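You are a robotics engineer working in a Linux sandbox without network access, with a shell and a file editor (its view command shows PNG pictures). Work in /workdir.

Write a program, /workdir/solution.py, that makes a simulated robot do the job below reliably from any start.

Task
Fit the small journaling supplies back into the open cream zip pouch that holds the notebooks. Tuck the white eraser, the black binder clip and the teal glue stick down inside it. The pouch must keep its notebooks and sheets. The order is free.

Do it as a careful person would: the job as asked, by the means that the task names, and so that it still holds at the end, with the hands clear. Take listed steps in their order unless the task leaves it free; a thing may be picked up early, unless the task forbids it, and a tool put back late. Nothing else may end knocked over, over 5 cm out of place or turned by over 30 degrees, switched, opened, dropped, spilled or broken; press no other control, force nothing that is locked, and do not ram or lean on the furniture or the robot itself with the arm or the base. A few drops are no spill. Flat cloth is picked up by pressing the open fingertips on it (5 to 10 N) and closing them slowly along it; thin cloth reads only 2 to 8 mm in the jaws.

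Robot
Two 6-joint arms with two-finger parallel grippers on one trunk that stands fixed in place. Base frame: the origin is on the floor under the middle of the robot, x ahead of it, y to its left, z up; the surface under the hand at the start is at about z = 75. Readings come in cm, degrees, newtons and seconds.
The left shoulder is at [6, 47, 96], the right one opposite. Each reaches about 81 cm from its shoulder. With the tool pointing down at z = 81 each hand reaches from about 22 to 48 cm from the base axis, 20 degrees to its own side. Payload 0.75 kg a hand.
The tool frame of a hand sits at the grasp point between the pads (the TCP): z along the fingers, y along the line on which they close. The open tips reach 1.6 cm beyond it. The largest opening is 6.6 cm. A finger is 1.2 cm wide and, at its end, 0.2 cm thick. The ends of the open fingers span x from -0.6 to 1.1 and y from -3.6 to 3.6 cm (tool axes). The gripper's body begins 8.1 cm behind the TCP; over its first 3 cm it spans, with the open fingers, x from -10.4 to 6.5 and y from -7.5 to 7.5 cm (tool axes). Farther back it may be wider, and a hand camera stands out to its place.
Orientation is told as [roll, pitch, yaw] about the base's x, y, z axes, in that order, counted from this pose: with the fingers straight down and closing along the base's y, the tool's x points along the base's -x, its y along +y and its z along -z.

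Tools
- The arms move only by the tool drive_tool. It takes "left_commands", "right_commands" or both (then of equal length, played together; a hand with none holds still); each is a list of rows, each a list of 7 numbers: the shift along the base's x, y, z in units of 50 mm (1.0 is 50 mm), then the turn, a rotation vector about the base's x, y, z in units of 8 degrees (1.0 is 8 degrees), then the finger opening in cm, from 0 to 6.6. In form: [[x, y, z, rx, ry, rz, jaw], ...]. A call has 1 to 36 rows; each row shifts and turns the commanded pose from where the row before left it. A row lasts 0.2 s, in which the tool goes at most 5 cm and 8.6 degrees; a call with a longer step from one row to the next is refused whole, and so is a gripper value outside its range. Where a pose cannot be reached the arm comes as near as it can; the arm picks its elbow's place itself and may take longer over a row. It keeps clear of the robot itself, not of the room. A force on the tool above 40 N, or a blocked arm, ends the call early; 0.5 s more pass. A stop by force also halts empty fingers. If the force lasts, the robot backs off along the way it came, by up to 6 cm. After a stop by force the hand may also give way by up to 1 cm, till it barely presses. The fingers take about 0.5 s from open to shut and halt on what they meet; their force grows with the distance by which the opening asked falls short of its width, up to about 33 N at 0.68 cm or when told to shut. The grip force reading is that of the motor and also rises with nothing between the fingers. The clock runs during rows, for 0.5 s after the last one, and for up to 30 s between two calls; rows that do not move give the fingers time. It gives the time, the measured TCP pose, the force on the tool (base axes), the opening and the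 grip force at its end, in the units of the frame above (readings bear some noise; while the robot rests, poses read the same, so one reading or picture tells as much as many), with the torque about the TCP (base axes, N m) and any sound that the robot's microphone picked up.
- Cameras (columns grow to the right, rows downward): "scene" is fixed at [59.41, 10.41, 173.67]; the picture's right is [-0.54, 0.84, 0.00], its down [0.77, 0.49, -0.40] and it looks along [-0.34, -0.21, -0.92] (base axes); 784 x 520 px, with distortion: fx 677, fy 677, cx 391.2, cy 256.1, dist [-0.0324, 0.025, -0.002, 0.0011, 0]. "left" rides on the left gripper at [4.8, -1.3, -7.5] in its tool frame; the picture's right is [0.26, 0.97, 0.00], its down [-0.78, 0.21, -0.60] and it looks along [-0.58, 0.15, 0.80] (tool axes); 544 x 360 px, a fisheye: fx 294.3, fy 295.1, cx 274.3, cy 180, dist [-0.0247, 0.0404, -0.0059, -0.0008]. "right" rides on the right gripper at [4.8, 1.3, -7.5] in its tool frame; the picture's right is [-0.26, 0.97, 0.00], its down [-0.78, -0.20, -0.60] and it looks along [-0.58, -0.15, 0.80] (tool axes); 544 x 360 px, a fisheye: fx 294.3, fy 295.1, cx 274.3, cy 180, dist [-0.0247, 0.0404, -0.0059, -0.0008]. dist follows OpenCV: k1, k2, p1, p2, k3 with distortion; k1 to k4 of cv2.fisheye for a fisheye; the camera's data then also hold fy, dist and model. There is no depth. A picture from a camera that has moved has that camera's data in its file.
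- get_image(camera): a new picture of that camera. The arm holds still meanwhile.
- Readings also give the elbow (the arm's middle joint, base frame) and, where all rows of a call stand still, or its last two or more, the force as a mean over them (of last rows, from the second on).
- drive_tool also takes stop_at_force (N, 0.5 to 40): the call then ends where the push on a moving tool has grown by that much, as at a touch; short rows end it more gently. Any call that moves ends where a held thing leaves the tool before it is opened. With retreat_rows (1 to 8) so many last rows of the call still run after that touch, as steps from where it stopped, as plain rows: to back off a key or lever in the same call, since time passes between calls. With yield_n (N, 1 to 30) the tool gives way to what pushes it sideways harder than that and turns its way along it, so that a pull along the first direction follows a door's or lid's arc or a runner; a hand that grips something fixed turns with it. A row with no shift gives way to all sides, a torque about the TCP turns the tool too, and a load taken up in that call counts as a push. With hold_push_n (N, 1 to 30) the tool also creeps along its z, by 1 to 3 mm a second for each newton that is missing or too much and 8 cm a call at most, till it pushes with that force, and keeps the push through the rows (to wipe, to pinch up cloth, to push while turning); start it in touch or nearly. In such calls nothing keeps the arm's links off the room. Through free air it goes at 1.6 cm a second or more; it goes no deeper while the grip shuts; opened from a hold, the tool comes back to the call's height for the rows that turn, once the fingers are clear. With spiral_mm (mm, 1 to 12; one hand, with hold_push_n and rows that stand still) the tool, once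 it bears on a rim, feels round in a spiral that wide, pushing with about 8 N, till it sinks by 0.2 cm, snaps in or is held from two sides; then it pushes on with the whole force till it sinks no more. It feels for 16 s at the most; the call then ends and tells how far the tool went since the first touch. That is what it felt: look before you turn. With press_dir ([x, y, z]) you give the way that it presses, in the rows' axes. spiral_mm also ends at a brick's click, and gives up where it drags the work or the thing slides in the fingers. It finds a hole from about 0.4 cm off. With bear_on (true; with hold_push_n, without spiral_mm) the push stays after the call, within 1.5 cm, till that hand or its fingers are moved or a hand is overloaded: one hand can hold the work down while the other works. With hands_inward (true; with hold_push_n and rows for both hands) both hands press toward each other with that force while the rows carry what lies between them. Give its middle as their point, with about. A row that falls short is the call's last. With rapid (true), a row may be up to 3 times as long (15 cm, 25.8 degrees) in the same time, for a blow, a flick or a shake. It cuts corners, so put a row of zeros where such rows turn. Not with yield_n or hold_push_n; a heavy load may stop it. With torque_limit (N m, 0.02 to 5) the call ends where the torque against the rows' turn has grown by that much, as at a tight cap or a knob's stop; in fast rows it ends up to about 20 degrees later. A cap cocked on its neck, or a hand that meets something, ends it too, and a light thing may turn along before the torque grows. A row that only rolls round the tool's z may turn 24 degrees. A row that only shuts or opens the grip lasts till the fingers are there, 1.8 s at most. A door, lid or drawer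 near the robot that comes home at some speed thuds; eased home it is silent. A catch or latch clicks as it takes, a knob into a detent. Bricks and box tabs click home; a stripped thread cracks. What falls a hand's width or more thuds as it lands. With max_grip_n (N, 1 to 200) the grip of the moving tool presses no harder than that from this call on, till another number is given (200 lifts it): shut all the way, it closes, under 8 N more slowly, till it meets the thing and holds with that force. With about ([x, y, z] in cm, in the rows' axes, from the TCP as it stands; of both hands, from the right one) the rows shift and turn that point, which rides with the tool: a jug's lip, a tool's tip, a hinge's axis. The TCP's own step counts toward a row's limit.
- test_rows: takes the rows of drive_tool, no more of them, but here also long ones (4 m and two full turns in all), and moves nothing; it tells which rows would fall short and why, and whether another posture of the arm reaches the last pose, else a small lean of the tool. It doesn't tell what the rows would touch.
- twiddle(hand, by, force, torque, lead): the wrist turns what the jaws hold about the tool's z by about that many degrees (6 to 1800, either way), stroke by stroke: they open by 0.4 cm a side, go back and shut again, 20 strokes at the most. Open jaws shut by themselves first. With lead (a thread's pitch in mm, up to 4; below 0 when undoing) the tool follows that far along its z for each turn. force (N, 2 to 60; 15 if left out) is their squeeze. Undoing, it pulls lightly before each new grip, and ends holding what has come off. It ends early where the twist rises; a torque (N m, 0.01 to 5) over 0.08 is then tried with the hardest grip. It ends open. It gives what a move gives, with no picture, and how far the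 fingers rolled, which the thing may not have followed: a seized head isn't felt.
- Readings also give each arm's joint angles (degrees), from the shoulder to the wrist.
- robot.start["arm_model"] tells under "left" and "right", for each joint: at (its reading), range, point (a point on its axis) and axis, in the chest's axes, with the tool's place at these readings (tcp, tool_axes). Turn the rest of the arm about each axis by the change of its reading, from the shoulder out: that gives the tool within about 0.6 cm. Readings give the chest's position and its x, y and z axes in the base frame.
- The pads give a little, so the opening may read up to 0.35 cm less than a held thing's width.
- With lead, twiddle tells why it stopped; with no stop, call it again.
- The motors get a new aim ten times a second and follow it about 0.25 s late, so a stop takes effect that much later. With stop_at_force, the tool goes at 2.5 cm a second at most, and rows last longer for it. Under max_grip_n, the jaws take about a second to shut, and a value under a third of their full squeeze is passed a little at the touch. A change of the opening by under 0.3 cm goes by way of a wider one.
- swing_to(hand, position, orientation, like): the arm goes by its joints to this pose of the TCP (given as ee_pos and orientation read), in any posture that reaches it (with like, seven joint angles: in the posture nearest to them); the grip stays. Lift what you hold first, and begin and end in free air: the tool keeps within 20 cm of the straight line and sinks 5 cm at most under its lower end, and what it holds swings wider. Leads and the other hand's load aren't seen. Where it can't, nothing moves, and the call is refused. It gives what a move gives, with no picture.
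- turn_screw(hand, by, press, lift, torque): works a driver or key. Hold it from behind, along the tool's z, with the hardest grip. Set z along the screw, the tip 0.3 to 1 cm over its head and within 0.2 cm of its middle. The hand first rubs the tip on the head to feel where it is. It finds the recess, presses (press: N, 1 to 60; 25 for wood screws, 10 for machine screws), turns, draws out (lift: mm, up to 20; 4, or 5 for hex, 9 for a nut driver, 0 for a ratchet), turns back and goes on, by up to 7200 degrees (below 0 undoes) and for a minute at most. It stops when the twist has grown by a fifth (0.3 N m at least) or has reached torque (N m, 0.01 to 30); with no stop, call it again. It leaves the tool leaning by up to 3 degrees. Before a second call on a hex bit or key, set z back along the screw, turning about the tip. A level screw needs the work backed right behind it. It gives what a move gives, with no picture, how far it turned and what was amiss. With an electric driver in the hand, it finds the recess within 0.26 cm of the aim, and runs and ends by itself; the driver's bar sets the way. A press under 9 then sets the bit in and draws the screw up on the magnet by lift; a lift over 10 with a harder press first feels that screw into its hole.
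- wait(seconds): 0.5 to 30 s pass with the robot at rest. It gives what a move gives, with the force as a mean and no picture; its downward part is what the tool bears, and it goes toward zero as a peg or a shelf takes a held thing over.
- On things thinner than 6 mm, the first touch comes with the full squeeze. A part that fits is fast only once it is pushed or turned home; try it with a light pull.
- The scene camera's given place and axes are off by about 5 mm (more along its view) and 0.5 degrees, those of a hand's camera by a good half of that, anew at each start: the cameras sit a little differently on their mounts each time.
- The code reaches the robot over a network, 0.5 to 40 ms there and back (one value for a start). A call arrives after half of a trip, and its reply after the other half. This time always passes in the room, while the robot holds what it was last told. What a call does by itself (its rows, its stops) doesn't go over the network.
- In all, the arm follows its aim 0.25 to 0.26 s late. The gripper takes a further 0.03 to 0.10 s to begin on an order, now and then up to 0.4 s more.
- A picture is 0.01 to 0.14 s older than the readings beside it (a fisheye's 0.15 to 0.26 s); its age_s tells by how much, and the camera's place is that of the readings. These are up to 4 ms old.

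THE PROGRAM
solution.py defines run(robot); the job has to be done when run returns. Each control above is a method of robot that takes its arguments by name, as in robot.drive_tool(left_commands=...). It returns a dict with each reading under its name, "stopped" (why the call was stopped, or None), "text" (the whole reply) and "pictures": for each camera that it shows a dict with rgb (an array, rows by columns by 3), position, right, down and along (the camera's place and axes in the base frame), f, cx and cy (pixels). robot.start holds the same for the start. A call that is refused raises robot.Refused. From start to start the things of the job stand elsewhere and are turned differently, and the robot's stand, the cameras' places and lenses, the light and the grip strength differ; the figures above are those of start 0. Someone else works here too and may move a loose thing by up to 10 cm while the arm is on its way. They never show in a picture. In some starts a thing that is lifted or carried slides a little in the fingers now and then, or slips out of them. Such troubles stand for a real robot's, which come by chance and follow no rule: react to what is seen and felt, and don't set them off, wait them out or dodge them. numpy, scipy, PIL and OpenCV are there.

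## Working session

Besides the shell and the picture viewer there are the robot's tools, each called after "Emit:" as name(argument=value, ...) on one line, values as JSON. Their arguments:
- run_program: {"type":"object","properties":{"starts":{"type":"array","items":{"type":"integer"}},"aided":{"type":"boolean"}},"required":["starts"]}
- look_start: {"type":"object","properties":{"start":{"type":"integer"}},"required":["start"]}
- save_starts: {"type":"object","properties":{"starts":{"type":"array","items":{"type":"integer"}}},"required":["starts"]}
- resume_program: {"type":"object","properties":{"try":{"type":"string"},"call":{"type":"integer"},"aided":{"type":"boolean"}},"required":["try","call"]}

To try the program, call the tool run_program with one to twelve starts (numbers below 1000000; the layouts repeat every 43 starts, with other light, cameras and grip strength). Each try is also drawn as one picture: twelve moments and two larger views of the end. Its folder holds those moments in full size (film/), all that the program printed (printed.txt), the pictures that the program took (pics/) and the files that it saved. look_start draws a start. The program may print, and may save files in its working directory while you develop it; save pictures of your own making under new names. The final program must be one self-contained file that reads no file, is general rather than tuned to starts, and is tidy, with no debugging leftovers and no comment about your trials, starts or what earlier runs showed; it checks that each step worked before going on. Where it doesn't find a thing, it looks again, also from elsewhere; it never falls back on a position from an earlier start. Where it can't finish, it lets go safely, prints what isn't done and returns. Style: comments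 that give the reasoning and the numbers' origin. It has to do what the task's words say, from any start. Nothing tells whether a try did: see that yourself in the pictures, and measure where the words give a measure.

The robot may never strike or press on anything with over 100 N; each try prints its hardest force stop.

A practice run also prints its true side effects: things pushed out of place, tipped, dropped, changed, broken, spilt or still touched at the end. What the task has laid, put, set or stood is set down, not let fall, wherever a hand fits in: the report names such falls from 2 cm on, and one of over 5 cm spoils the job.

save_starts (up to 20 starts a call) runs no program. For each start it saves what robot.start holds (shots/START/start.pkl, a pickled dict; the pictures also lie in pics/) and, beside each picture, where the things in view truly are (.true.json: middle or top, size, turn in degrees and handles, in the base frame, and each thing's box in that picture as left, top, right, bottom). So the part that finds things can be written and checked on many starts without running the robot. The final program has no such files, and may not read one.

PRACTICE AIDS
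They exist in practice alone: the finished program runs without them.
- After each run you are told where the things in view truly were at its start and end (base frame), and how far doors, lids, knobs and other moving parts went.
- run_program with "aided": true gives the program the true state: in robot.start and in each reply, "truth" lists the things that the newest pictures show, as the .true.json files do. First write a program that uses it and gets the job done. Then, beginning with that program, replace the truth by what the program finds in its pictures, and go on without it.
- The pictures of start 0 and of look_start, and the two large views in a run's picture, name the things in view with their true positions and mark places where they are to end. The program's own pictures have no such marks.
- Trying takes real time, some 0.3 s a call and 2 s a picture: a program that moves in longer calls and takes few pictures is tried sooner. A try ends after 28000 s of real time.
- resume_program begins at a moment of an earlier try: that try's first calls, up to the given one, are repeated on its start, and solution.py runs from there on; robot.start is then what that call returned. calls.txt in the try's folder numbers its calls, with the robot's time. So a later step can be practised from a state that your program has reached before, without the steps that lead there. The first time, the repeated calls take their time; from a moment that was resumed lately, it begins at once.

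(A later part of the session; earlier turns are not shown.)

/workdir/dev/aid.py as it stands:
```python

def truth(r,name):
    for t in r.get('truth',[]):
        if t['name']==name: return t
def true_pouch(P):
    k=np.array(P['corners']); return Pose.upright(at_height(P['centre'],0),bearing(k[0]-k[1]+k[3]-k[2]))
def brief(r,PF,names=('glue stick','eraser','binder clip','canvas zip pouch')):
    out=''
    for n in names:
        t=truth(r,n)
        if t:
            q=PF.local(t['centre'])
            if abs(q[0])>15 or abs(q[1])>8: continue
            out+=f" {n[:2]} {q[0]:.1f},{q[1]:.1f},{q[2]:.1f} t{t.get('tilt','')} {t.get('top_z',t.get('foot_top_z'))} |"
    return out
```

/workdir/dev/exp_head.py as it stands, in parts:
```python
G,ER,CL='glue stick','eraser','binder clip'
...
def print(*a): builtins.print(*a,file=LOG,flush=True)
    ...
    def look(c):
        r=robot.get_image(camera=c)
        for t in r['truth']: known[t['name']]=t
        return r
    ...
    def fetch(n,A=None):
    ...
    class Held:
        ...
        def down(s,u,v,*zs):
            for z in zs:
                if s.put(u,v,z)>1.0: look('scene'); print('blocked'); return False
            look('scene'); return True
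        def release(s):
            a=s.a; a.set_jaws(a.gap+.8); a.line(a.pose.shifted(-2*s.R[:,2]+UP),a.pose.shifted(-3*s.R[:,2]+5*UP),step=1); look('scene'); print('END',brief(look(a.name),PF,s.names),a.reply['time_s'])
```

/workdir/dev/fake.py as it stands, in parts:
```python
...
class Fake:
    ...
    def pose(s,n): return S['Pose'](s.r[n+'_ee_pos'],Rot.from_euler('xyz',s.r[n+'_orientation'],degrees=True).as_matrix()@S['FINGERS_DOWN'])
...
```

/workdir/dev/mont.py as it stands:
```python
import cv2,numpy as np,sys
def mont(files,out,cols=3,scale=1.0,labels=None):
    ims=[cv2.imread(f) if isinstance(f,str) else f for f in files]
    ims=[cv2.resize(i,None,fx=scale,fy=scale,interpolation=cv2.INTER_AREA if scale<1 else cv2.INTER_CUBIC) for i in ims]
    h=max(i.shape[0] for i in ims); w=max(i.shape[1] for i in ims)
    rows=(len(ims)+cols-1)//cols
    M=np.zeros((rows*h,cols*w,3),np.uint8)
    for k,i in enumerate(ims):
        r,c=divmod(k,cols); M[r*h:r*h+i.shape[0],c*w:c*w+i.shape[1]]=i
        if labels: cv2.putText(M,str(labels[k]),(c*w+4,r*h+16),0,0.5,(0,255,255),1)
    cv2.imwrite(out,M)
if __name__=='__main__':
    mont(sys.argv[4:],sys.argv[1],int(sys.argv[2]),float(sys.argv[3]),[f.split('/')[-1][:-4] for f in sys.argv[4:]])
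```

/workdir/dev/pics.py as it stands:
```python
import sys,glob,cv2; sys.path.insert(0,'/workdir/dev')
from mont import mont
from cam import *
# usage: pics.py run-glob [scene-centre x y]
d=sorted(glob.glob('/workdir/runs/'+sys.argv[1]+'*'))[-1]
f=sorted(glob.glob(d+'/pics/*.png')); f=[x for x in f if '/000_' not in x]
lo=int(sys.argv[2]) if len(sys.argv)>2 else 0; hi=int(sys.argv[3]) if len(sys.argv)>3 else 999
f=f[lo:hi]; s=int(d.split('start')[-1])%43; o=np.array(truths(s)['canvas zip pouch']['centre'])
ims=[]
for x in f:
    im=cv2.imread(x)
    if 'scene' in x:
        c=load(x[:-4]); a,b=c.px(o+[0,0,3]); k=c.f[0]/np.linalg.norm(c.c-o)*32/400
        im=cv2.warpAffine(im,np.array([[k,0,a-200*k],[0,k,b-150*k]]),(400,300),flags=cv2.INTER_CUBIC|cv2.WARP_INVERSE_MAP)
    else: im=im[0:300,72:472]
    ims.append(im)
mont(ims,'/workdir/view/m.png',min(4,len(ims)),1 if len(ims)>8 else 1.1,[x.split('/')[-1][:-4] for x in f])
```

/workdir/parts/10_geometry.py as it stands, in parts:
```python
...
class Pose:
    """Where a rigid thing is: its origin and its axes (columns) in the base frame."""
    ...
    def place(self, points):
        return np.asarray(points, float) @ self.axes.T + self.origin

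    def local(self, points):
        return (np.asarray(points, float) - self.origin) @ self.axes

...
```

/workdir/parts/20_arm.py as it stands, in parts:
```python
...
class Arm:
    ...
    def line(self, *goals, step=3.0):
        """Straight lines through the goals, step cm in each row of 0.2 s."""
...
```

```bash
cd /workdir && for s in 28 3; do cat runs/015_start$s/log.txt | sed 's/\[75.1, [0-9.]*\]//g; s/,80\.[0-9] / /g; s/  */ /g' | cut -c1-200; done
```

```text
LM
take binder clip right gap 3.12 15.5
relayed
take binder clip left gap 3.16 40.6
binder clip left 84 50 [28. 38. 66. 52. 61. 97.] -2.0 90 [91.6, 97.0]
off -1.2 4.2
(0, np.float64(2.116713137220964), 87.3) [ 0. 0.1 -0.1] Fz 0.2 bi 0.1,2.2,89.8 t90 [87.1, 92.5] | ca 0.0,0.0 t 87.8 | ye 0.6,-0.0 t90 | gr 0.1,-1.5 t91 | wh 0.6,1.7 t90 |
(0, np.float64(2.116713137220964), 85.9) [ 0.3 -0.1 0.3] Fz 0.4 bi 0.3,2.1,88.8 t90 [86.2, 91.5] | ca 0.0,0.0 t 87.8 | ye 0.6,-0.0 t90 | gr 0.1,-1.5 t91 | wh 0.6,1.6 t90 |
(0, np.float64(1.2167131372209639), 85.9) [-0.2 0.1 -0. ] Fz 0.8 bi -0.3,1.4,88.5 t89 [85.8, 91.2] | ca 0.0,0.0 t 87.8 | ye 0.6,-0.0 t90 | gr 0.1,-1.5 t91 | wh 0.6,1.6 t90 |
(0, np.float64(1.2167131372209639), 84.3) [-0.1 -0.3 1.5] Fz 12.5 bi -0.2,0.9,88.5 t91 [85.8, 91.2] | ca 0.1,-0.1 t 87.9 | ye 0.8,-0.4 t88 | gr 0.1,-1.8 t88 | wh 0.6,1.5 t89 |
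(0, np.float64(1.2167131372209639), 85.9) [ 0.1 -0. -0.1] Fz 6.5 bi 0.0,1.2,88.5 t90 [85.8, 91.2] | ca 0.2,-0.1 t 87.8 | ye 0.9,-0.2 t90 | gr 0.3,-1.6 t90 | wh 0.8,1.5 t89 |
(0, np.float64(1.516713137220964), 85.9) [ 0. 0.4 -0.1] Fz 1.2 bi -0.1,1.9,88.5 t90 [85.8, 91.1] | ca 0.2,0.0 t 87.8 | ye 0.9,0.3 t93 | gr 0.3,-1.5 t92 | wh 0.8,1.8 t92 |
(0, np.float64(1.516713137220964), 84.3) [ 0.1 -0.5 1.4] Fz 17.5 bi 0.1,1.0,88.5 t91 [85.8, 91.2] | ca 0.2,-0.2 t 87.8 | ye 0.9,-0.3 t89 | gr 0.3,-1.8 t89 | wh 0.8,1.4 t89 |
(0, np.float64(1.516713137220964), 85.9) [ 0.1 0.1 -0.1] Fz 1.9 bi 0.1,1.7,88.5 t90 [85.8, 91.1] | ca 0.2,0.0 t 87.8 | ye 0.9,0.1 t92 | gr 0.3,-1.6 t91 | wh 0.8,1.6 t91 |
(0, np.float64(1.766713137220964), 85.9) [ 0. 0.6 -0.2] Fz 4.7 bi -0.0,2.3,88.4 t90 [85.8, 91.1] | ca 0.3,0.2 t 87.8 | ye 0.8,0.5 t95 | gr 0.3,-1.1 t95 | wh 0.8,1.9 t94 |
(0, np.float64(1.766713137220964), 84.3) [-0.1 -0.5 -1.5] Fz 6.3 bi -0.2,0.8,85.9 t122 [83.1, 88.6] | ca 0.3,-0.9 t 87.8 | ye 0.8,-1.4 t78 | gr 0.4,-2.8 t78 | wh 0.7,1.2 t86 |
(0, np.float64(1.766713137220964), 83.2) [-0.1 0.3 -0.4] Fz -3.0 bi -0.2,1.5,85.8 t122 [83.1, 88.6] | ca 0.3,-0.5 t 87.9 | ye 0.8,-1.0 t82 | gr 0.3,-2.4 t82 | wh 0.7,1.6 t90 |
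(0, np.float64(1.766713137220964), 82.3) [ 0.1 -0.3 0.5] Fz 8.1 bi 0.1,0.9,85.9 t123 [83.1, 88.6] | ca 0.3,-0.8 t 87.9 | ye 0.8,-1.4 t79 | gr 0.4,-2.7 t79 | wh 0.7,1.2 t87 |
(0, np.float64(1.766713137220964), 81.4) [ 0.1 -0.2 1.3] Fz 16.2 bi 0.1,0.9,85.8 t124 [83.1, 88.6] | ca 0.3,-0.8 t 87.9 | ye 0.8,-1.4 t79 | gr 0.4,-2.8 t79 | wh 0.7,1.2 t87 |
blocked
END bi 0.5,1.3,83.9 t88 [81.1, 86.7] | ca 0.3,0.0 t 87.8 | ye 0.9,-0.4 t90 | gr 0.3,-1.8 t90 | wh 0.5,1.8 t95 | 69.2
 push 86.1 -0.1 bi 1.0,1.3,83.0 t86 [80.0, 86.0] | ca 0.3,0.0 t 87.8 | ye 0.9,-0.5 t89 | gr 0.4,-1.9 t89 | wh 0.4,2.0 t96 |
 push 85.3 0.4 bi 1.4,1.6,82.7 t84 [79.5, 85.8] | ca 0.3,0.1 t 87.9 | ye 0.9,-0.4 t90 | gr 0.3,-1.8 t90 | wh 0.5,2.1 t97 |
PUSHED bi 1.4,1.6,82.6 t84 [79.5, 85.8] | ca 0.3,0.1 t 87.8 | ye 0.9,-0.4 t90 | gr 0.3,-1.8 t90 | wh 0.5,2.1 t97 |
take eraser left gap 2.1 87.9
eraser left 84 50 [28. 38. 66. 51. 61. 96.] -48.0 93 [89.1, 95.5]
off -2.0 6.5
(-3.4, np.float64(1.4609569615366373), 87.3) [ 0.2 0.1 -0.1] Fz 1.1 bi 1.4,1.6,82.6 t84 [79.5, 85.8] | er -3.1,1.6,90.3 t93 [87.1, 93.5] | ca 0.3,0.1 t 87.8 | ye 0.9,-0.4 t90 | gr 0.3,-1.8 t90 | wh 0.
(-3.4, np.float64(1.4609569615366373), 85.9) [ 0.3 -0.1 0.4] Fz -0.3 bi 1.4,1.6,82.6 t84 [79.5, 85.8] | er -3.1,1.2,89.5 t94 [86.3, 92.7] | ca 0.3,0.1 t 87.8 | ye 0.9,-0.4 t90 | gr 0.3,-1.8 t90 | wh 0
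(-3.4, np.float64(0.7609569615366373), 85.9) [-0. 0. 0.] Fz 2.7 bi 1.4,1.5,82.6 t84 [79.5, 85.8] | er -3.5,0.7,89.0 t93 [85.8, 92.2] | ca 0.3,0.1 t 87.8 | ye 0.9,-0.4 t89 | gr 0.3,-1.8 t89 | wh 0.5,2.
(-3.4, np.float64(0.7609569615366373), 84.5) [-0.3 -0.1 -0.5] Fz 5.7 bi 1.3,-0.0,82.1 t79 [78.9, 85.2] | er -3.8,-0.0,87.5 t107 [84.3, 90.6] | ca 0.2,-0.9 t 88.1 | ye 0.8,-1.5 t79 | gr 0.3,-2.9 t79 | 
(-3.4, np.float64(0.7609569615366373), 83) [0. 0. 0.3] Fz 2.2 bi 1.3,-0.1,82.0 t78 [78.8, 85.1] | er -3.4,0.0,86.7 t107 [83.5, 89.9] | ca 0.2,-1.0 t 88.1 | ye 0.8,-1.6 t78 | gr 0.3,-2.9 t78 | wh 0.5,1
(-3.4, np.float64(0.7609569615366373), 81.8) [-0.2 0.2 -0. ] Fz 6.0 bi 0.9,0.5,78.7 t77 [75.5, 81.9] | er -3.7,0.2,85.2 t107 [82.0, 88.4] | ca 0.2,-1.0 t 87.9 | ye 0.8,-1.7 t77 | gr 0.3,-3.1 t77 | wh 
(-3.4, np.float64(0.7609569615366373), 81) [ 0.4 -0. 0.3] Fz 4.9 bi 1.0,0.5,78.1 t77 [74.9, 81.3] | er -3.1,0.1,84.8 t105 [81.5, 88.0] | ca 0.3,-1.0 t 87.9 | ye 0.8,-1.8 t77 | gr 0.4,-3.1 t77 | wh 0.4
END bi 1.1,1.2,78.2 t83 | er -2.7,0.6,78.2 t90 | ca 0.2,-0.1 t 87.7 | ye 0.8,-0.9 t87 | gr 0.3,-2.4 t87 | wh 0.4,2.1 t95 | 112.4
PUSHED bi 1.0,1.2,78.2 t83 [75.0, 81.4] | er -2.7,0.6,78.2 t90 | ca 0.3,0.0 t 87.8 | ye 0.8,-0.8 t88 | gr 0.3,-2.3 t88 | wh 0.4,2.2 t95 |
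take glue stick left gap 1.81 129.9
glue stick left 60 50 [ 34. 28. 76. 42. 39. 122.] -146.0 1 [89.9, 99.7]
off 2.1 9.8
(-5.5, 0.2, 87) [-0.2 0.1 -0.3] Fz -4.0 gl -5.8,0.3,91.6 t1 [86.7, 96.5] | er -2.7,0.6,78.2 t90 | bi 1.0,1.2,78.2 t83 [75.0, 81.4] | ca 0.3,0.0 t 87.8 |
(-5.5, 0.2, 86.6) [ 0.2 -0.1 0.3] Fz 1.0 gl -5.1,0.0,91.7 t1 [86.8, 96.6] | er -2.7,0.6,78.2 t90 | bi 1.0,1.2,78.2 t83 [75.0, 81.4] | ca 0.3,0.0 t 87.8 |
(-8.7, 0.2, 86.5) [-0.1 0.2 0.1] Fz -2.9 gl -8.7,0.2,91.5 t1 [86.6, 96.4] | er -2.7,0.6,78.2 t90 | bi 1.0,1.2,78.2 t82 [75.0, 81.4] | ca 0.2,0.0 t 87.8 |
(-8.7, 0.2, 85) [-0.2 -0.1 -0.2] Fz 4.9 gl -8.8,-0.1,89.7 t1 [84.9, 94.6] | er -2.7,0.6,78.2 t90 | bi 1.0,1.2,78.2 t82 [75.0, 81.4] | ca 0.3,0.0 t 87.7 |
(-8.7, 0.2, 82.5) [-0.1 0. 0.4] Fz 6.9 gl -8.7,-0.1,87.9 t1 [83.0, 92.8] | er -2.8,0.6,78.2 t90 | bi 1.1,1.4,78.2 t82 [75.0, 81.4] | ca 0.1,0.0 t 87.6 |
(-8.7, 0.2, 79) [-0.2 0.2 -0.5] Fz 4.2 gl -8.8,-0.1,83.6 t1 [78.7, 88.5] | er -2.8,0.6,78.2 t90 | bi 1.1,1.4,78.2 t82 [75.0, 81.4] | ca 0.3,0.0 t 87.6 |
END er -2.8,0.6,78.2 t90 | bi 1.1,1.4,78.2 t82 [75.0, 81.4] | ca 0.3,0.0 t 87.7 | 155.8
RG
take binder clip right gap 3.1 15.6
binder clip right 84 50 [ 32. 31. 78. 51. 43. 106.] 165.0 89 [90.7, 96.0]
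off -1.0 5.3
(0, np.float64(-1.946713137220964), 87.3) [0.1 0.2 0.3] Fz -8.2 bi 0.0,-1.8,90.4 t89 [87.7, 93.0] | ca 0.0,0.0 t 87.8 | ye 0.6,-0.0 t90 | gr 0.1,-1.5 t91 | wh 0.6,1.7 t90 |
(0, np.float64(-1.946713137220964), 85.9) [ 0.2 -0. -0. ] Fz 1.1 bi 0.2,-2.0,88.5 t88 [85.8, 91.1] | ca 0.0,0.0 t 87.8 | ye 0.6,-0.0 t90 | gr 0.1,-1.5 t91 | wh 0.6,1.6 t90 |
(0, np.float64(-1.046713137220964), 85.9) [-0. -0. 0.1] Fz 0.9 bi 0.0,-1.1,88.6 t89 [85.9, 91.2] | ca 0.0,0.0 t 87.8 | ye 0.6,-0.0 t90 | gr 0.1,-1.5 t91 | wh 0.6,1.6 t90 |
(0, np.float64(-1.046713137220964), 84.3) [-0. 0.4 1.6] Fz 14.8 bi -0.0,-0.7,88.5 t91 [85.8, 91.2] | ca -0.0,0.1 t 87.8 | ye 0.7,0.3 t92 | gr 0.2,-1.4 t91 | wh 0.6,1.8 t91 |
(0, np.float64(-1.046713137220964), 85.9) [ 0. -0. 0.] Fz 7.9 bi 0.0,-1.1,88.5 t89 [85.8, 91.2] | ca 0.0,0.0 t 87.8 | ye 0.7,-0.0 t90 | gr 0.1,-1.5 t90 | wh 0.6,1.6 t89 |
(0, np.float64(-1.346713137220964), 85.9) [-0. -0.1 0. ] Fz 1.8 bi 0.0,-1.5,88.5 t88 [85.8, 91.2] | ca 0.0,-0.1 t 87.8 | ye 0.6,-0.3 t88 | gr 0.1,-1.7 t88 | wh 0.6,1.6 t89 |
(0, np.float64(-1.346713137220964), 84.3) [0.1 0.3 1.5] Fz 20.0 bi 0.1,-1.1,88.5 t90 [85.8, 91.1] | ca 0.0,0.0 t 87.8 | ye 0.7,0.1 t91 | gr 0.2,-1.5 t91 | wh 0.6,1.6 t89 |
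(0, np.float64(-1.346713137220964), 85.9) [ 0.1 -0.1 0. ] Fz 2.5 bi 0.1,-1.5,88.5 t88 [85.8, 91.2] | ca 0.0,-0.1 t 87.8 | ye 0.6,-0.2 t89 | gr 0.1,-1.7 t89 | wh 0.6,1.5 t89 |
(0, np.float64(-1.596713137220964), 85.9) [ 0. -0.2 -0. ] Fz 7.9 bi 0.1,-1.9,88.5 t89 [85.8, 91.1] | ca 0.0,-0.2 t 87.9 | ye 0.7,-0.4 t87 | gr 0.1,-1.8 t87 | wh 0.5,1.2 t86 |
(0, np.float64(-1.596713137220964), 84.3) [0.2 0.9 1.6] Fz 22.3 bi 0.2,-0.7,88.5 t91 [85.8, 91.1] | ca 0.1,0.1 t 87.8 | ye 0.7,0.4 t93 | gr 0.2,-1.4 t91 | wh 0.6,1.8 t92 |
(0, np.float64(-1.596713137220964), 85.9) [ 0.1 -0.6 -0. ] Fz 14.6 bi 0.2,-2.2,88.4 t88 [85.8, 91.1] | ca 0.0,-0.3 t 87.9 | ye 0.7,-0.6 t85 | gr 0.2,-2.0 t85 | wh 0.6,1.0 t83 |
(0, np.float64(-0.746713137220964), 85.9) [ 0.2 0.2 -0. ] Fz 20.1 bi 0.2,-0.6,88.5 t89 [85.8, 91.2] | ca 0.1,0.1 t 87.8 | ye 0.7,0.4 t93 | gr 0.2,-1.4 t92 | wh 0.6,1.9 t92 |
(0, np.float64(-0.746713137220964), 84.3) [-0.6 -0.2 -2.8] Fz 14.5 bi -0.4,-0.6,84.5 t103 [81.7, 87.4] | ca 0.2,0.3 t 87.8 | ye 0.5,1.2 t99 | gr 0.0,-1.8 t87 | wh 0.6,2.5 t99 |
(0, np.float64(-0.746713137220964), 83.2) [-0.1 -0.2 -1.2] Fz -6.4 bi 0.1,-0.5,85.0 t104 [82.2, 87.9] | ca 0.1,0.4 t 87.9 | ye 0.6,1.2 t99 | gr 0.1,-1.5 t90 | wh 0.6,2.5 t99 |
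(0, np.float64(-0.746713137220964), 82.3) [-0.1 -0.3 -0.3] Fz -4.5 bi 0.1,-0.6,85.0 t105 [82.2, 87.9] | ca 0.1,0.4 t 87.9 | ye 0.6,1.2 t99 | gr 0.1,-1.6 t90 | wh 0.6,2.5 t99 |
(0, np.float64(-0.746713137220964), 81.4) [0. 0.3 0.5] Fz 7.3 bi 0.2,-0.1,84.9 t106 [82.1, 87.8] | ca 0.2,0.7 t 88.0 | ye 0.6,1.6 t103 | gr 0.1,-1.3 t92 | wh 0.6,2.9 t103 |
END bi 0.1,-0.2,83.6 t84 [80.7, 86.5] | ca 0.2,0.2 t 87.9 | ye 0.6,0.8 t96 | gr 0.1,-1.5 t90 | wh 0.5,2.2 t96 | 53.4
 push 85.8 -0.0 bi 0.2,-0.2,82.9 t83 [79.9, 85.8] | ca 0.2,0.2 t 87.9 | ye 0.6,0.9 t97 | gr 0.1,-1.6 t89 | wh 0.5,2.3 t96 |
 push 85.0 0.4 bi 0.9,-0.1,82.5 t82 [79.3, 85.6] | ca 0.2,0.3 t 87.9 | ye 0.6,1.1 t98 | gr 0.1,-1.5 t90 | wh 0.6,2.4 t98 |
PUSHED bi 0.9,-0.1,82.5 t82 [79.3, 85.6] | ca 0.1,0.4 t 88.0 | ye 0.6,1.1 t98 | gr 0.1,-1.5 t90 | wh 0.6,2.4 t98 |
moved
take eraser right gap 2.12 79.7
not lifted
take eraser right gap 2.09 90.1
eraser right 84 50 [ 32. 31. 78. 51. 44. 106.] 12.0 89 [90.1, 96.4]
off -1.2 5.8
(-3.4, np.float64(-0.06984344123144282), 87.3) [-0. 0. 0.] Fz -0.8 bi 0.9,-0.1,82.5 t82 [79.3, 85.6] | er -3.4,-0.1,90.4 t89 [87.2, 93.5] | ca 0.1,0.4 t 88.0 | ye 0.6,1.1 t98 | gr 0.1,-1.5 t90 | wh 0.
(-3.4, np.float64(-0.06984344123144282), 85.9) [0.2 0.1 0.1] Fz 0.5 bi 0.9,-0.1,82.5 t82 [79.3, 85.6] | er -3.1,-0.0,89.1 t89 [86.0, 92.2] | ca 0.1,0.4 t 88.0 | ye 0.7,1.1 t98 | gr 0.1,-1.5 t90 | wh 0
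(-3.4, np.float64(0.6301565587685571), 85.9) [-0. 0. 0.1] Fz 0.8 bi 0.9,-0.1,82.5 t82 [79.3, 85.6] | er -3.4,0.7,89.0 t89 [85.9, 92.2] | ca 0.1,0.4 t 88.0 | ye 0.7,1.1 t98 | gr 0.1,-1.5 t90 | wh 0.6,2
(-3.4, np.float64(0.6301565587685571), 84.5) [-0.2 -0.1 -0.3] Fz 5.4 bi 0.9,-0.1,82.5 t82 [79.3, 85.6] | er -3.6,0.4,87.3 t89 [84.1, 90.4] | ca 0.1,0.4 t 88.0 | ye 0.7,1.1 t98 | gr 0.1,-1.5 t90 | wh 0
(-3.4, np.float64(0.6301565587685571), 83) [-0.1 -0.1 -0.1] Fz 4.7 bi 0.9,0.0,82.5 t82 [79.3, 85.6] | er -3.4,0.5,86.0 t89 [82.8, 89.1] | ca 0.1,0.4 t 88.0 | ye 0.7,1.1 t98 | gr 0.1,-1.4 t91 | wh 0.6,
(-3.4, np.float64(0.6301565587685571), 81.8) [ 0. -0. 0.1] Fz 5.2 bi 0.8,0.1,81.7 t80 [78.5, 84.8] | er -3.3,0.6,84.9 t89 [81.8, 88.1] | ca 0.2,0.5 t 87.9 | ye 0.6,1.3 t100 | gr 0.1,-1.3 t91 | wh 0.6,
(-3.4, np.float64(0.6301565587685571), 81) [-0. -0.1 -0. ] Fz 6.1 bi 0.8,0.1,81.5 t80 [78.4, 84.7] | er -3.4,0.5,84.0 t89 [80.9, 87.1] | ca 0.2,0.5 t 87.7 | ye 0.6,1.3 t100 | gr 0.1,-1.3 t92 | wh 0.5,
END bi 1.3,-0.3,81.3 t80 [78.1, 84.5] | er -5.6,0.1,79.1 t83 [76.1, 82.1] | ca 0.2,0.3 t 87.8 | ye 0.6,1.1 t97 | gr 0.0,-1.7 t90 | wh 0.6,2.4 t97 | 114.7
PUSHED bi 1.2,-0.4,81.3 t79 [78.1, 84.5] | er -5.6,-0.1,78.5 t83 [75.6, 81.4] | ca 0.1,0.3 t 87.7 | ye 0.6,1.1 t97 | gr 0.0,-1.7 t90 | wh 0.5,2.4 t97 |
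take glue stick left gap 2.06 135.6
glue stick left 60 50 [ 43. 43. 49. 27. 45. 144.] 59.0 4 [89.8, 99.7]
off 0.8 9.6
(-5.5, 0.2, 87) [-0.1 0.1 0.1] Fz 5.2 gl -5.5,0.2,92.0 t2 [87.0, 96.9] | er -5.6,-0.1,78.5 t83 [75.6, 81.4] | bi 1.2,-0.4,81.3 t79 [78.1, 84.5] | ca 0.1,0.3 t 87.7 |
(-5.5, 0.2, 86.6) [ 0.1 -0.1 0.3] Fz -2.8 gl -5.5,0.1,91.7 t2 [86.8, 96.6] | er -5.6,-0.1,78.5 t83 [75.6, 81.4] | bi 1.2,-0.4,81.3 t79 [78.1, 84.5] | ca 0.1,0.3 t 87.7 |
(-8.7, 0.2, 86.5) [0.1 0.1 0.4] Fz -0.7 gl -8.7,0.2,91.7 t3 [86.8, 96.6] | er -5.6,-0.1,78.5 t83 [75.6, 81.4] | bi 1.2,-0.4,81.3 t79 [78.1, 84.5] | ca 0.1,0.3 t 87.6 |
(-8.7, 0.2, 85) [-0.4 0.2 -0.3] Fz 5.0 gl -9.2,0.4,89.5 t3 [84.6, 94.4] | er -5.5,-0.0,78.5 t83 [75.5, 81.4] | bi 1.2,-0.4,81.3 t79 [78.1, 84.5] | ca 0.1,0.3 t 87.6 |
(-8.7, 0.2, 82.5) [-0. 0. -0.2] Fz 4.7 gl -8.9,0.1,87.1 t3 [82.2, 92.0] | er -5.5,-0.0,78.4 t83 [75.5, 81.4] | bi 1.3,-0.4,81.3 t79 [78.1, 84.5] | ca 0.1,0.3 t 87.6 |
(-8.7, 0.2, 79) [0. 0. 0.2] Fz 5.6 gl -8.9,0.1,84.1 t2 [79.2, 89.0] | er -4.6,-0.2,78.0 t84 | bi 1.3,-0.5,81.3 t79 [78.1, 84.5] | ca 0.2,0.2 t 87.5 |
END er -5.5,-0.4,77.1 t88 | bi 1.6,-0.6,81.0 t80 [77.9, 84.1] | ca 0.1,0.3 t 87.6 | 154.0
```

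```bash
cd /workdir && for s in 22 14; do cat runs/015_start$s/log.txt | sed 's/\[75.1, [0-9.]*\]//g; s/,80\.[0-9] / /g; s/  */ /g' | cut -c1-180 | head -28; done
```

```text
RM
moved
take binder clip right gap 3.15 31.1
relayed
take binder clip right gap 3.09 54.1
binder clip right 84 50 [ 32. 31. 78. 51. 43. 106.] 162.0 93 [91.7, 97.2]
off -0.6 4.3
(0, np.float64(0.923286862779036), 87.3) [-0. 0.2 -0.1] Fz 0.6 bi -0.0,1.1,89.9 t93 [87.2, 92.7] | ca 0.0,0.0 t 87.8 | ye 0.6,-0.0 t90 | gr 0.1,-1.5 t91 | wh 0.6,1.6 t90 |
(0, np.float64(0.923286862779036), 85.9) [ 0.1 -0.1 -0.1] Fz 5.6 bi 0.2,0.9,88.5 t93 [85.7, 91.2] | ca 0.0,0.0 t 87.8 | ye 0.6,-0.0 t90 | gr 0.1,-1.5 t91 | wh 0.6,1.6 t90 |
(0, np.float64(0.02328686277903602), 85.9) [0.3 0. 0.3] Fz -5.4 bi 0.4,0.1,88.9 t93 [86.1, 91.7] | ca 0.0,0.0 t 87.8 | ye 0.6,-0.0 t90 | gr 0.1,-1.5 t91 | wh 0.6,1.6 t90 |
(0, np.float64(0.02328686277903602), 84.3) [-0. 0.2 1.5] Fz 11.8 bi 0.1,0.3,88.5 t94 [85.7, 91.2] | ca 0.0,0.0 t 87.8 | ye 0.7,0.2 t92 | gr 0.1,-1.5 t91 | wh 0.6,1.7 t90 |
(0, np.float64(0.02328686277903602), 85.9) [ 0. -0. -0.1] Fz 7.5 bi 0.1,0.0,88.5 t93 [85.7, 91.3] | ca 0.0,0.0 t 87.8 | ye 0.6,-0.0 t91 | gr 0.1,-1.5 t91 | wh 0.6,1.6 t89 |
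(0, np.float64(0.32328686277903596), 85.9) [ 0.1 -0.1 -0.1] Fz 6.0 bi 0.2,0.2,88.5 t93 [85.7, 91.3] | ca 0.0,0.0 t 87.8 | ye 0.7,0.1 t91 | gr 0.1,-1.5 t91 | wh 0.6,1.7 t90 |
(0, np.float64(0.32328686277903596), 84.3) [-0. 0.6 1.4] Fz 17.1 bi 0.1,0.9,88.4 t94 [85.7, 91.2] | ca 0.1,0.2 t 87.9 | ye 0.6,0.6 t95 | gr 0.1,-1.1 t95 | wh 0.5,2.1 t94 |
(0, np.float64(0.32328686277903596), 85.9) [ 0. -0.4 -0.1] Fz 5.2 bi 0.1,-0.1,88.5 t93 [85.7, 91.3] | ca 0.0,-0.1 t 87.8 | ye 0.6,-0.1 t90 | gr 0.1,-1.5 t90 | wh 0.6,1.7 t89 |
(0, np.float64(0.573286862779036), 85.9) [ 0. 0.2 -0.2] Fz 10.7 bi 0.1,0.8,88.5 t93 [85.7, 91.2] | ca 0.1,0.2 t 87.9 | ye 0.6,0.5 t94 | gr 0.2,-1.3 t93 | wh 0.5,2.0 t93 |
(0, np.float64(0.573286862779036), 84.3) [-0.6 -0.1 -1.4] Fz 9.3 bi -0.2,1.9,86.4 t144 [84.1, 88.8] | ca 0.1,1.4 t 88.0 | ye 0.6,2.0 t110 | gr 0.2,0.3 t110 | wh 0.6,3.4 t108 |
(0, np.float64(0.573286862779036), 83.2) [ 0. 0.1 -0.5] Fz 5.7 bi 0.4,2.1,86.3 t146 [84.1, 88.5] | ca 0.3,1.7 t 87.8 | ye 0.7,2.2 t111 | gr 0.1,0.5 t111 | wh 0.6,3.6 t110 |
(0, np.float64(0.573286862779036), 82.3) [-0. 0.1 0.2] Fz 7.9 bi 0.5,2.2,86.2 t147 [84.0, 88.4] | ca 0.3,1.7 t 87.8 | ye 0.7,2.1 t112 | gr 0.1,0.5 t112 | wh 0.6,3.6 t111 |
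(0, np.float64(0.573286862779036), 81.4) [0. 0. 0.5] Fz 11.4 bi 0.5,2.2,85.7 t153 [83.7, 87.7] | ca 0.3,1.8 t 87.8 | ye 0.6,2.0 t116 | gr 0.1,0.2 t116 | wh 0.6,3.8 t112 |
END bi -3.9,6.5 t165 [78.6, 81.6] | 84.8
PUSHED bi -3.9,6.5 t165 [78.6, 81.6] |
take eraser right gap 2.1 99.7
relayed
take eraser right gap 2.1 116.4
eraser right 84 50 [ 32. 31. 77. 51. 44. 105.] -30.0 92 [90.1, 96.6]
off -1.2 5.8
(-3.4, np.float64(14.906001473275557), 87.3) [-0.9 -1.1 -0.3] Fz 2.7 bi -3.9,6.5 t165 [78.6, 81.6] |
gRM
take glue stick left gap 2.05 18.1
glue stick left 60 50 [ 43. 42. 50. 27. 43. 143.] -161.0 2 [90.9, 100.7]
off 0.5 9.0
(-5.5, 0.2, 87) [0.3 0. 0.8] Fz -7.7 gl -5.2,0.1,92.6 t2 [87.7, 97.5] | ca 0.0,0.0 t 87.8 |
(-5.5, 0.2, 86.6) [ 0. 0. -0.1] Fz -0.8 gl -5.5,0.4,91.4 t2 [86.5, 96.3] | ca 0.0,0.0 t 87.8 |
(-8.7, 0.2, 86.5) [-0.2 -0.2 -0.4] Fz -2.0 gl -8.9,0.1,91.0 t2 [86.1, 95.9] | ca 0.0,0.0 t 87.8 |
(-8.7, 0.2, 85) [-0. 0.2 0. ] Fz 5.8 gl -8.7,0.4,89.9 t2 [85.0, 94.8] | ca -0.0,0.1 t 87.8 |
(-8.7, 0.2, 82.5) [-0.2 -0. 0.1] Fz 6.5 gl -8.9,0.2,87.4 t2 [82.5, 92.3] | ca -0.1,0.1 t 87.8 |
(-8.7, 0.2, 79) [ 0. 0.1 -0. ] Fz 4.7 gl -8.6,0.5,83.9 t3 [79.0, 88.8] | ca -0.1,0.1 t 87.7 |
END gl -8.4,0.1,81.0 t1 [76.1, 85.9] | ca -0.2,0.1 t 87.8 | 38.1
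take binder clip right gap 3.07 52.8
binder clip right 84 50 [ 32. 31. 78. 51. 43. 105.] 163.0 89 [89.7, 95.3]
off -1.2 6.1
(0, np.float64(0.923286862779036), 87.3) [ 0. 0. -0.] Fz -1.1 bi 0.1,1.0,90.0 t89 [87.2, 92.8] | ca -0.2,-0.0 t 87.8 | ye 0.7,-0.0 t91 | gr 0.2,-1.5 t91 | wh 0.6,1.6 t89 |
(0, np.float64(0.923286862779036), 85.9) [0.2 0. 0.2] Fz 1.3 bi 0.3,0.9,88.8 t90 [86.0, 91.5] | ca -0.2,-0.0 t 87.8 | ye 0.7,-0.0 t91 | gr 0.2,-1.5 t91 | wh 0.6,1.6 t89 |
(0, np.float64(0.02328686277903602), 85.9) [ 0. -0.1 0.1] Fz -3.8 bi -0.1,-0.1,88.7 t89 [85.9, 91.5] | ca -0.2,-0.0 t 87.8 | ye 0.7,-0.0 t90 | gr 0.2,-1.5 t91 | wh 0.6,1.5 t89 |
(0, np.float64(0.02328686277903602), 84.3) [-0.1 0.3 1.5] Fz 12.4 bi -0.2,0.4,88.5 t91 [85.7, 91.3] | ca -0.1,0.3 t 87.8 | ye 0.7,0.4 t93 | gr 0.2,-1.2 t94 | wh 0.6,1.9 t92 |
(0, np.float64(0.02328686277903602), 85.9) [-0. 0.2 -0. ] Fz 6.2 bi -0.1,0.2,88.6 t89 [85.8, 91.4] | ca -0.1,0.2 t 87.8 | ye 0.7,0.2 t92 | gr 0.2,-1.3 t93 | wh 0.6,1.7 t91 |
(0, np.float64(0.32328686277903596), 85.9) [-0.1 -0.2 0. ] Fz 1.6 bi -0.1,0.1,88.6 t89 [85.8, 91.4] | ca -0.1,0.1 t 87.7 | ye 0.7,0.1 t91 | gr 0.2,-1.4 t92 | wh 0.6,1.6 t90 |
(0, np.float64(0.32328686277903596), 84.3) [-0.1 0.5 1.5] Fz 18.1 bi -0.1,0.9,88.5 t91 [85.7, 91.3] | ca -0.2,0.6 t 87.9 | ye 0.7,0.6 t95 | gr 0.1,-1.0 t96 | wh 0.5,2.1 t94 |
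(0, np.float64(0.32328686277903596), 85.9) [-0. -0.1 -0. ] Fz 1.2 bi -0.0,0.2,88.6 t89 [85.8, 91.3] | ca -0.1,0.2 t 87.8 | ye 0.7,0.2 t92 | gr 0.2,-1.3 t92 | wh 0.6,1.7 t90 |
(0, np.float64(0.573286862779036), 85.9) [-0. 0.1 -0.1] Fz 11.9 bi -0.1,0.6,88.5 t89 [85.7, 91.3] | ca -0.2,0.4 t 87.8 | ye 0.7,0.4 t93 | gr 0.2,-1.2 t94 | wh 0.6,1.9 t92 |
(0, np.float64(0.573286862779036), 84.3) [-0.8 0.1 -2.4] Fz 7.8 bi -0.5,2.5,85.9 t150 [83.7, 88.1] | ca -0.2,2.3 t 87.2 | ye 0.7,2.4 t115 | gr 0.1,0.7 t115 | wh 0.3,3.8 t115 |
(0, np.float64(0.573286862779036), 83.2) [ 0.8 -0.3 0.1] Fz -5.5 bi 1.3,2.2,87.4 t152 [85.3, 89.5] | wh 0.2,7.9,76.2 t180 [75.6, 76.8] |
(0, np.float64(0.573286862779036), 82.3) [-0.4 -0.2 -1. ] Fz 4.7 bi 0.0,2.2,85.3 t151 [83.2, 87.5] | wh 0.4,7.8,76.2 t180 [75.7, 76.8] |
(0, np.float64(0.573286862779036), 81.4) [0.1 0.2 0.3] Fz 3.7 bi 0.5,2.7,85.8 t153 [83.7, 87.9] | wh 0.4,7.8,76.2 t180 [75.7, 76.8] |
END bi 1.8,-5.8,75.8 t0 [75.0, 76.7] | wh 0.3,7.9,76.2 t180 [75.6, 76.8] | 87.3
```

```bash
cd /workdir && ls runs/015_start28/pics/*.png | tail -12 | xargs -n1 basename | tr '\n' ' '; python dev/pics.py 015_start28 -12; cp view/m.png view/m1.png; grep -n -i "stop" runs/015_start3/calls.txt | cut -c1-250
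```

```text
152_left.png 153_scene.png 158_left.png 161_left.png 163_left.png 166_left.png 168_left.png 170_left.png 172_left.png 173_scene.png 176_scene.png 177_left.png 
```

View /workdir/view/m1.png

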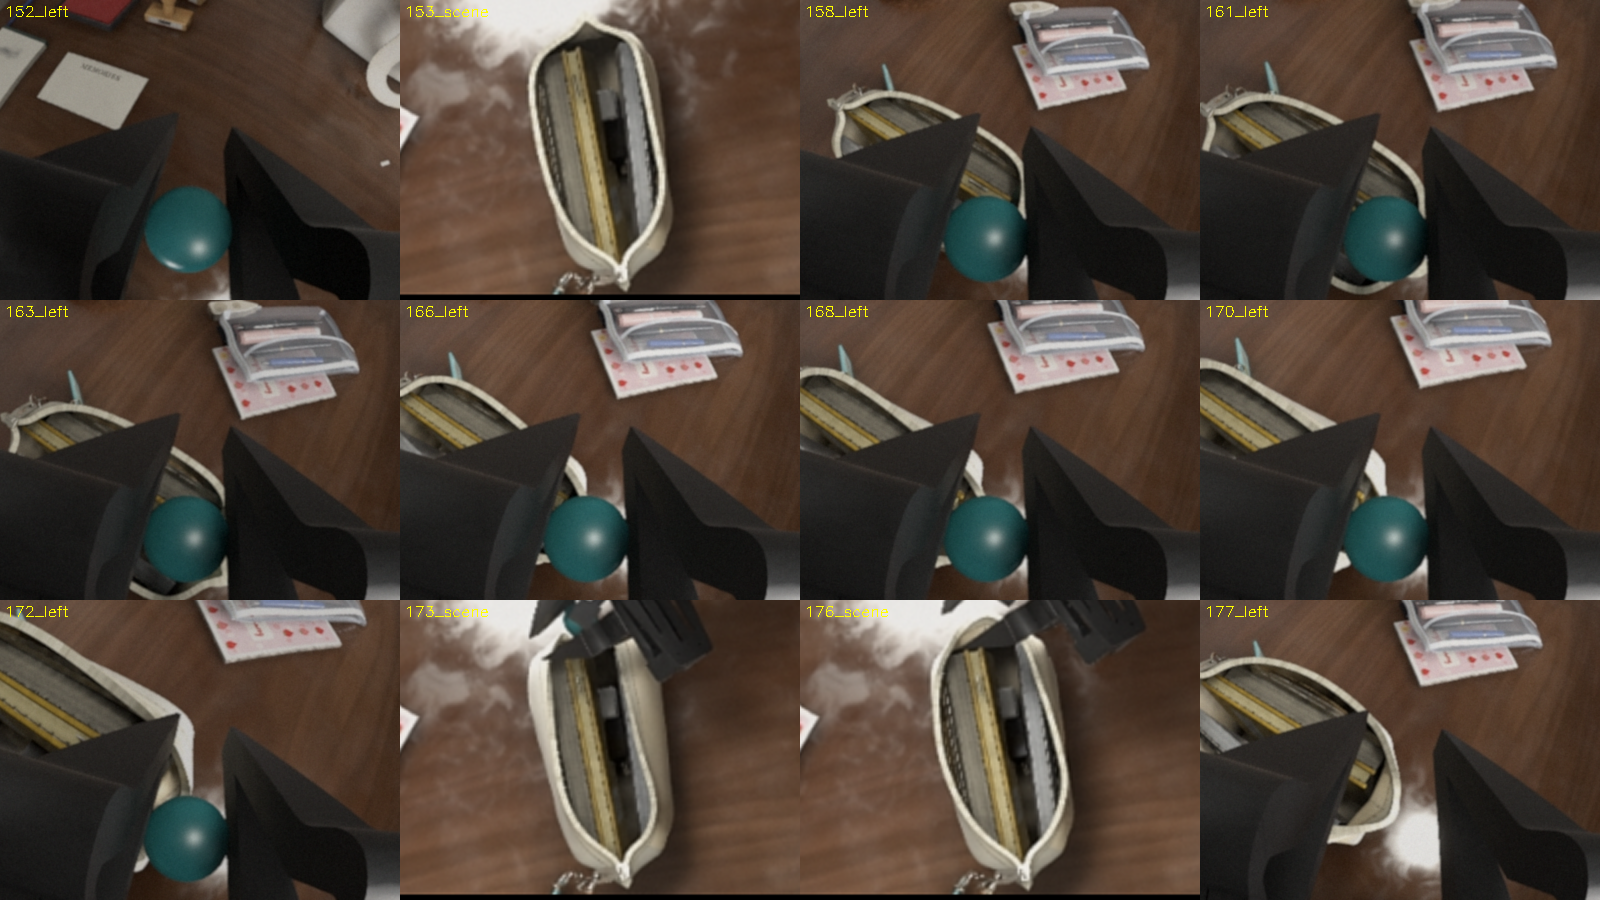

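```bash
cd /workdir && cat > dev/exp4.py <<'E'

    mode={(43.3,-8.3):'RM',(24.3,8.4):'LM',(32.2,-20.8):'RW',(36.3,-0.7):'RG',(29.8,5.7):'LW'}[tuple(known[ER]['centre'][:2])]; print(mode)
    A=arms[:1] if 'L' in mode else arms[1:]
    def state(n):
        r=look(H.a.name); out=''
        for m in (n,CL) if n!=CL else (n,):
            t=truth(r,m)
            if t: q=PF.local(t['centre']); out+=f"{m[:2]} u{q[0]:.1f} v{q[1]:.2f} z{q[2]:.1f} t{t['tilt']} | "
        return out+' '.join(f"{m[:2]}{PF.local(truth(r,m)['centre'])[1]:.1f}" for m in ('grey notebook','yellow notebook','white memo book','black sticker album','kraft card') if truth(r,m))
    def put(u,v,z,step=.5,say=True):
        a=H.a; g=Pose(PF.place([u,v,z])+H.off,H.R); a.line(g,step=step); lag=a.pose.origin[2]-g.origin[2]
        if say: print(f' ({u},{v:.2f},{z}) lag{lag:.1f}',state(H.n))
        return lag
    def servo(u,v,z):
        for k in range(3):
            put(u,v,z,say=False)
            if abs(PF.local(H.a.pose.origin-H.off)[1]-v)<.08: break
    H=Held(G,fetch(G)); H.put(-5.5,.2,87,2,1.5,True); H.put(-5.5,.2,86.4); H.put(-8.6,.2,86.3)
    if H.down(-8.6,.2,84.5,79): H.release()
    a=fetch(CL,A); H=Held(CL,a,86,50); f=-.65*(H.h@PF.axes[:,1]); H.put(0,1,87.3,2,1.5,True)
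    scan={'RM':np.arange(.55,1.4,.15),'LM':np.arange(.55,1.4,.15),'RG':np.arange(-.25,-1.1,-.15),'RW':np.arange(2.6,3.9,.3),'LW':np.arange(-2.9,-4.2,-.3)}[mode]; good=[]
    for v in scan:
        if 'W' in mode: put(0,np.sign(v)*1.8+f,86.6,say=False)
        servo(0,v+f,86.6 if 'W' in mode else 86.3); print('tip',round(v,2),state(CL).split('|')[0])
        lag=put(0,v+f,84.0 if mode=='RW' else 84.7,.4)
        if lag<.4: good.append(v)
        put(0,v+f,86.6,say=False)
    print('good',np.round(good,2))
    if not good: return
    v=good[len(good)//2]
    if 'W' in mode: put(0,np.sign(v)*1.8+f,86.6,say=False)
    servo(0,v+f,86.3)
    for z,k in ((84.5,1),(83,1),(82.2,.6),(81.4,.2)):
        if put(0,v+f*k,z)>.9: break
    H.names=(CL,G,'canvas zip pouch'); H.release(); print(state(CL))
    vc=PF.local(known[CL]['centre'])[1]
    a=fetch(ER,A); H=Held(ER,a,86,50); H.put(-3.4,1,87.3,2,1.5,True); put(-3.4,np.clip(vc,-1.8,1.8),86.5); servo(-3.4,vc,86.5)
    for z in (84.8,83.5,82,81):
        if put(-3.4,vc,z)>.9: return
    H.names=(CL,ER,G,'canvas zip pouch'); H.release(); print(state(ER))
E
cat parts/10_geometry.py parts/20_arm.py dev/aid.py dev/exp_head.py dev/exp4.py > solution.py; python dev/fake.py 3 31 28 14 35| uniq -c | head -20
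```

```text
      1 == 3
      1 cpu 0.3
      1 == 31
      1 cpu 0.4
      1 == 28
      1 cpu 0.4
      1 == 14
      1 cpu 0.3
      1 == 35
      1 cpu 0.5
```

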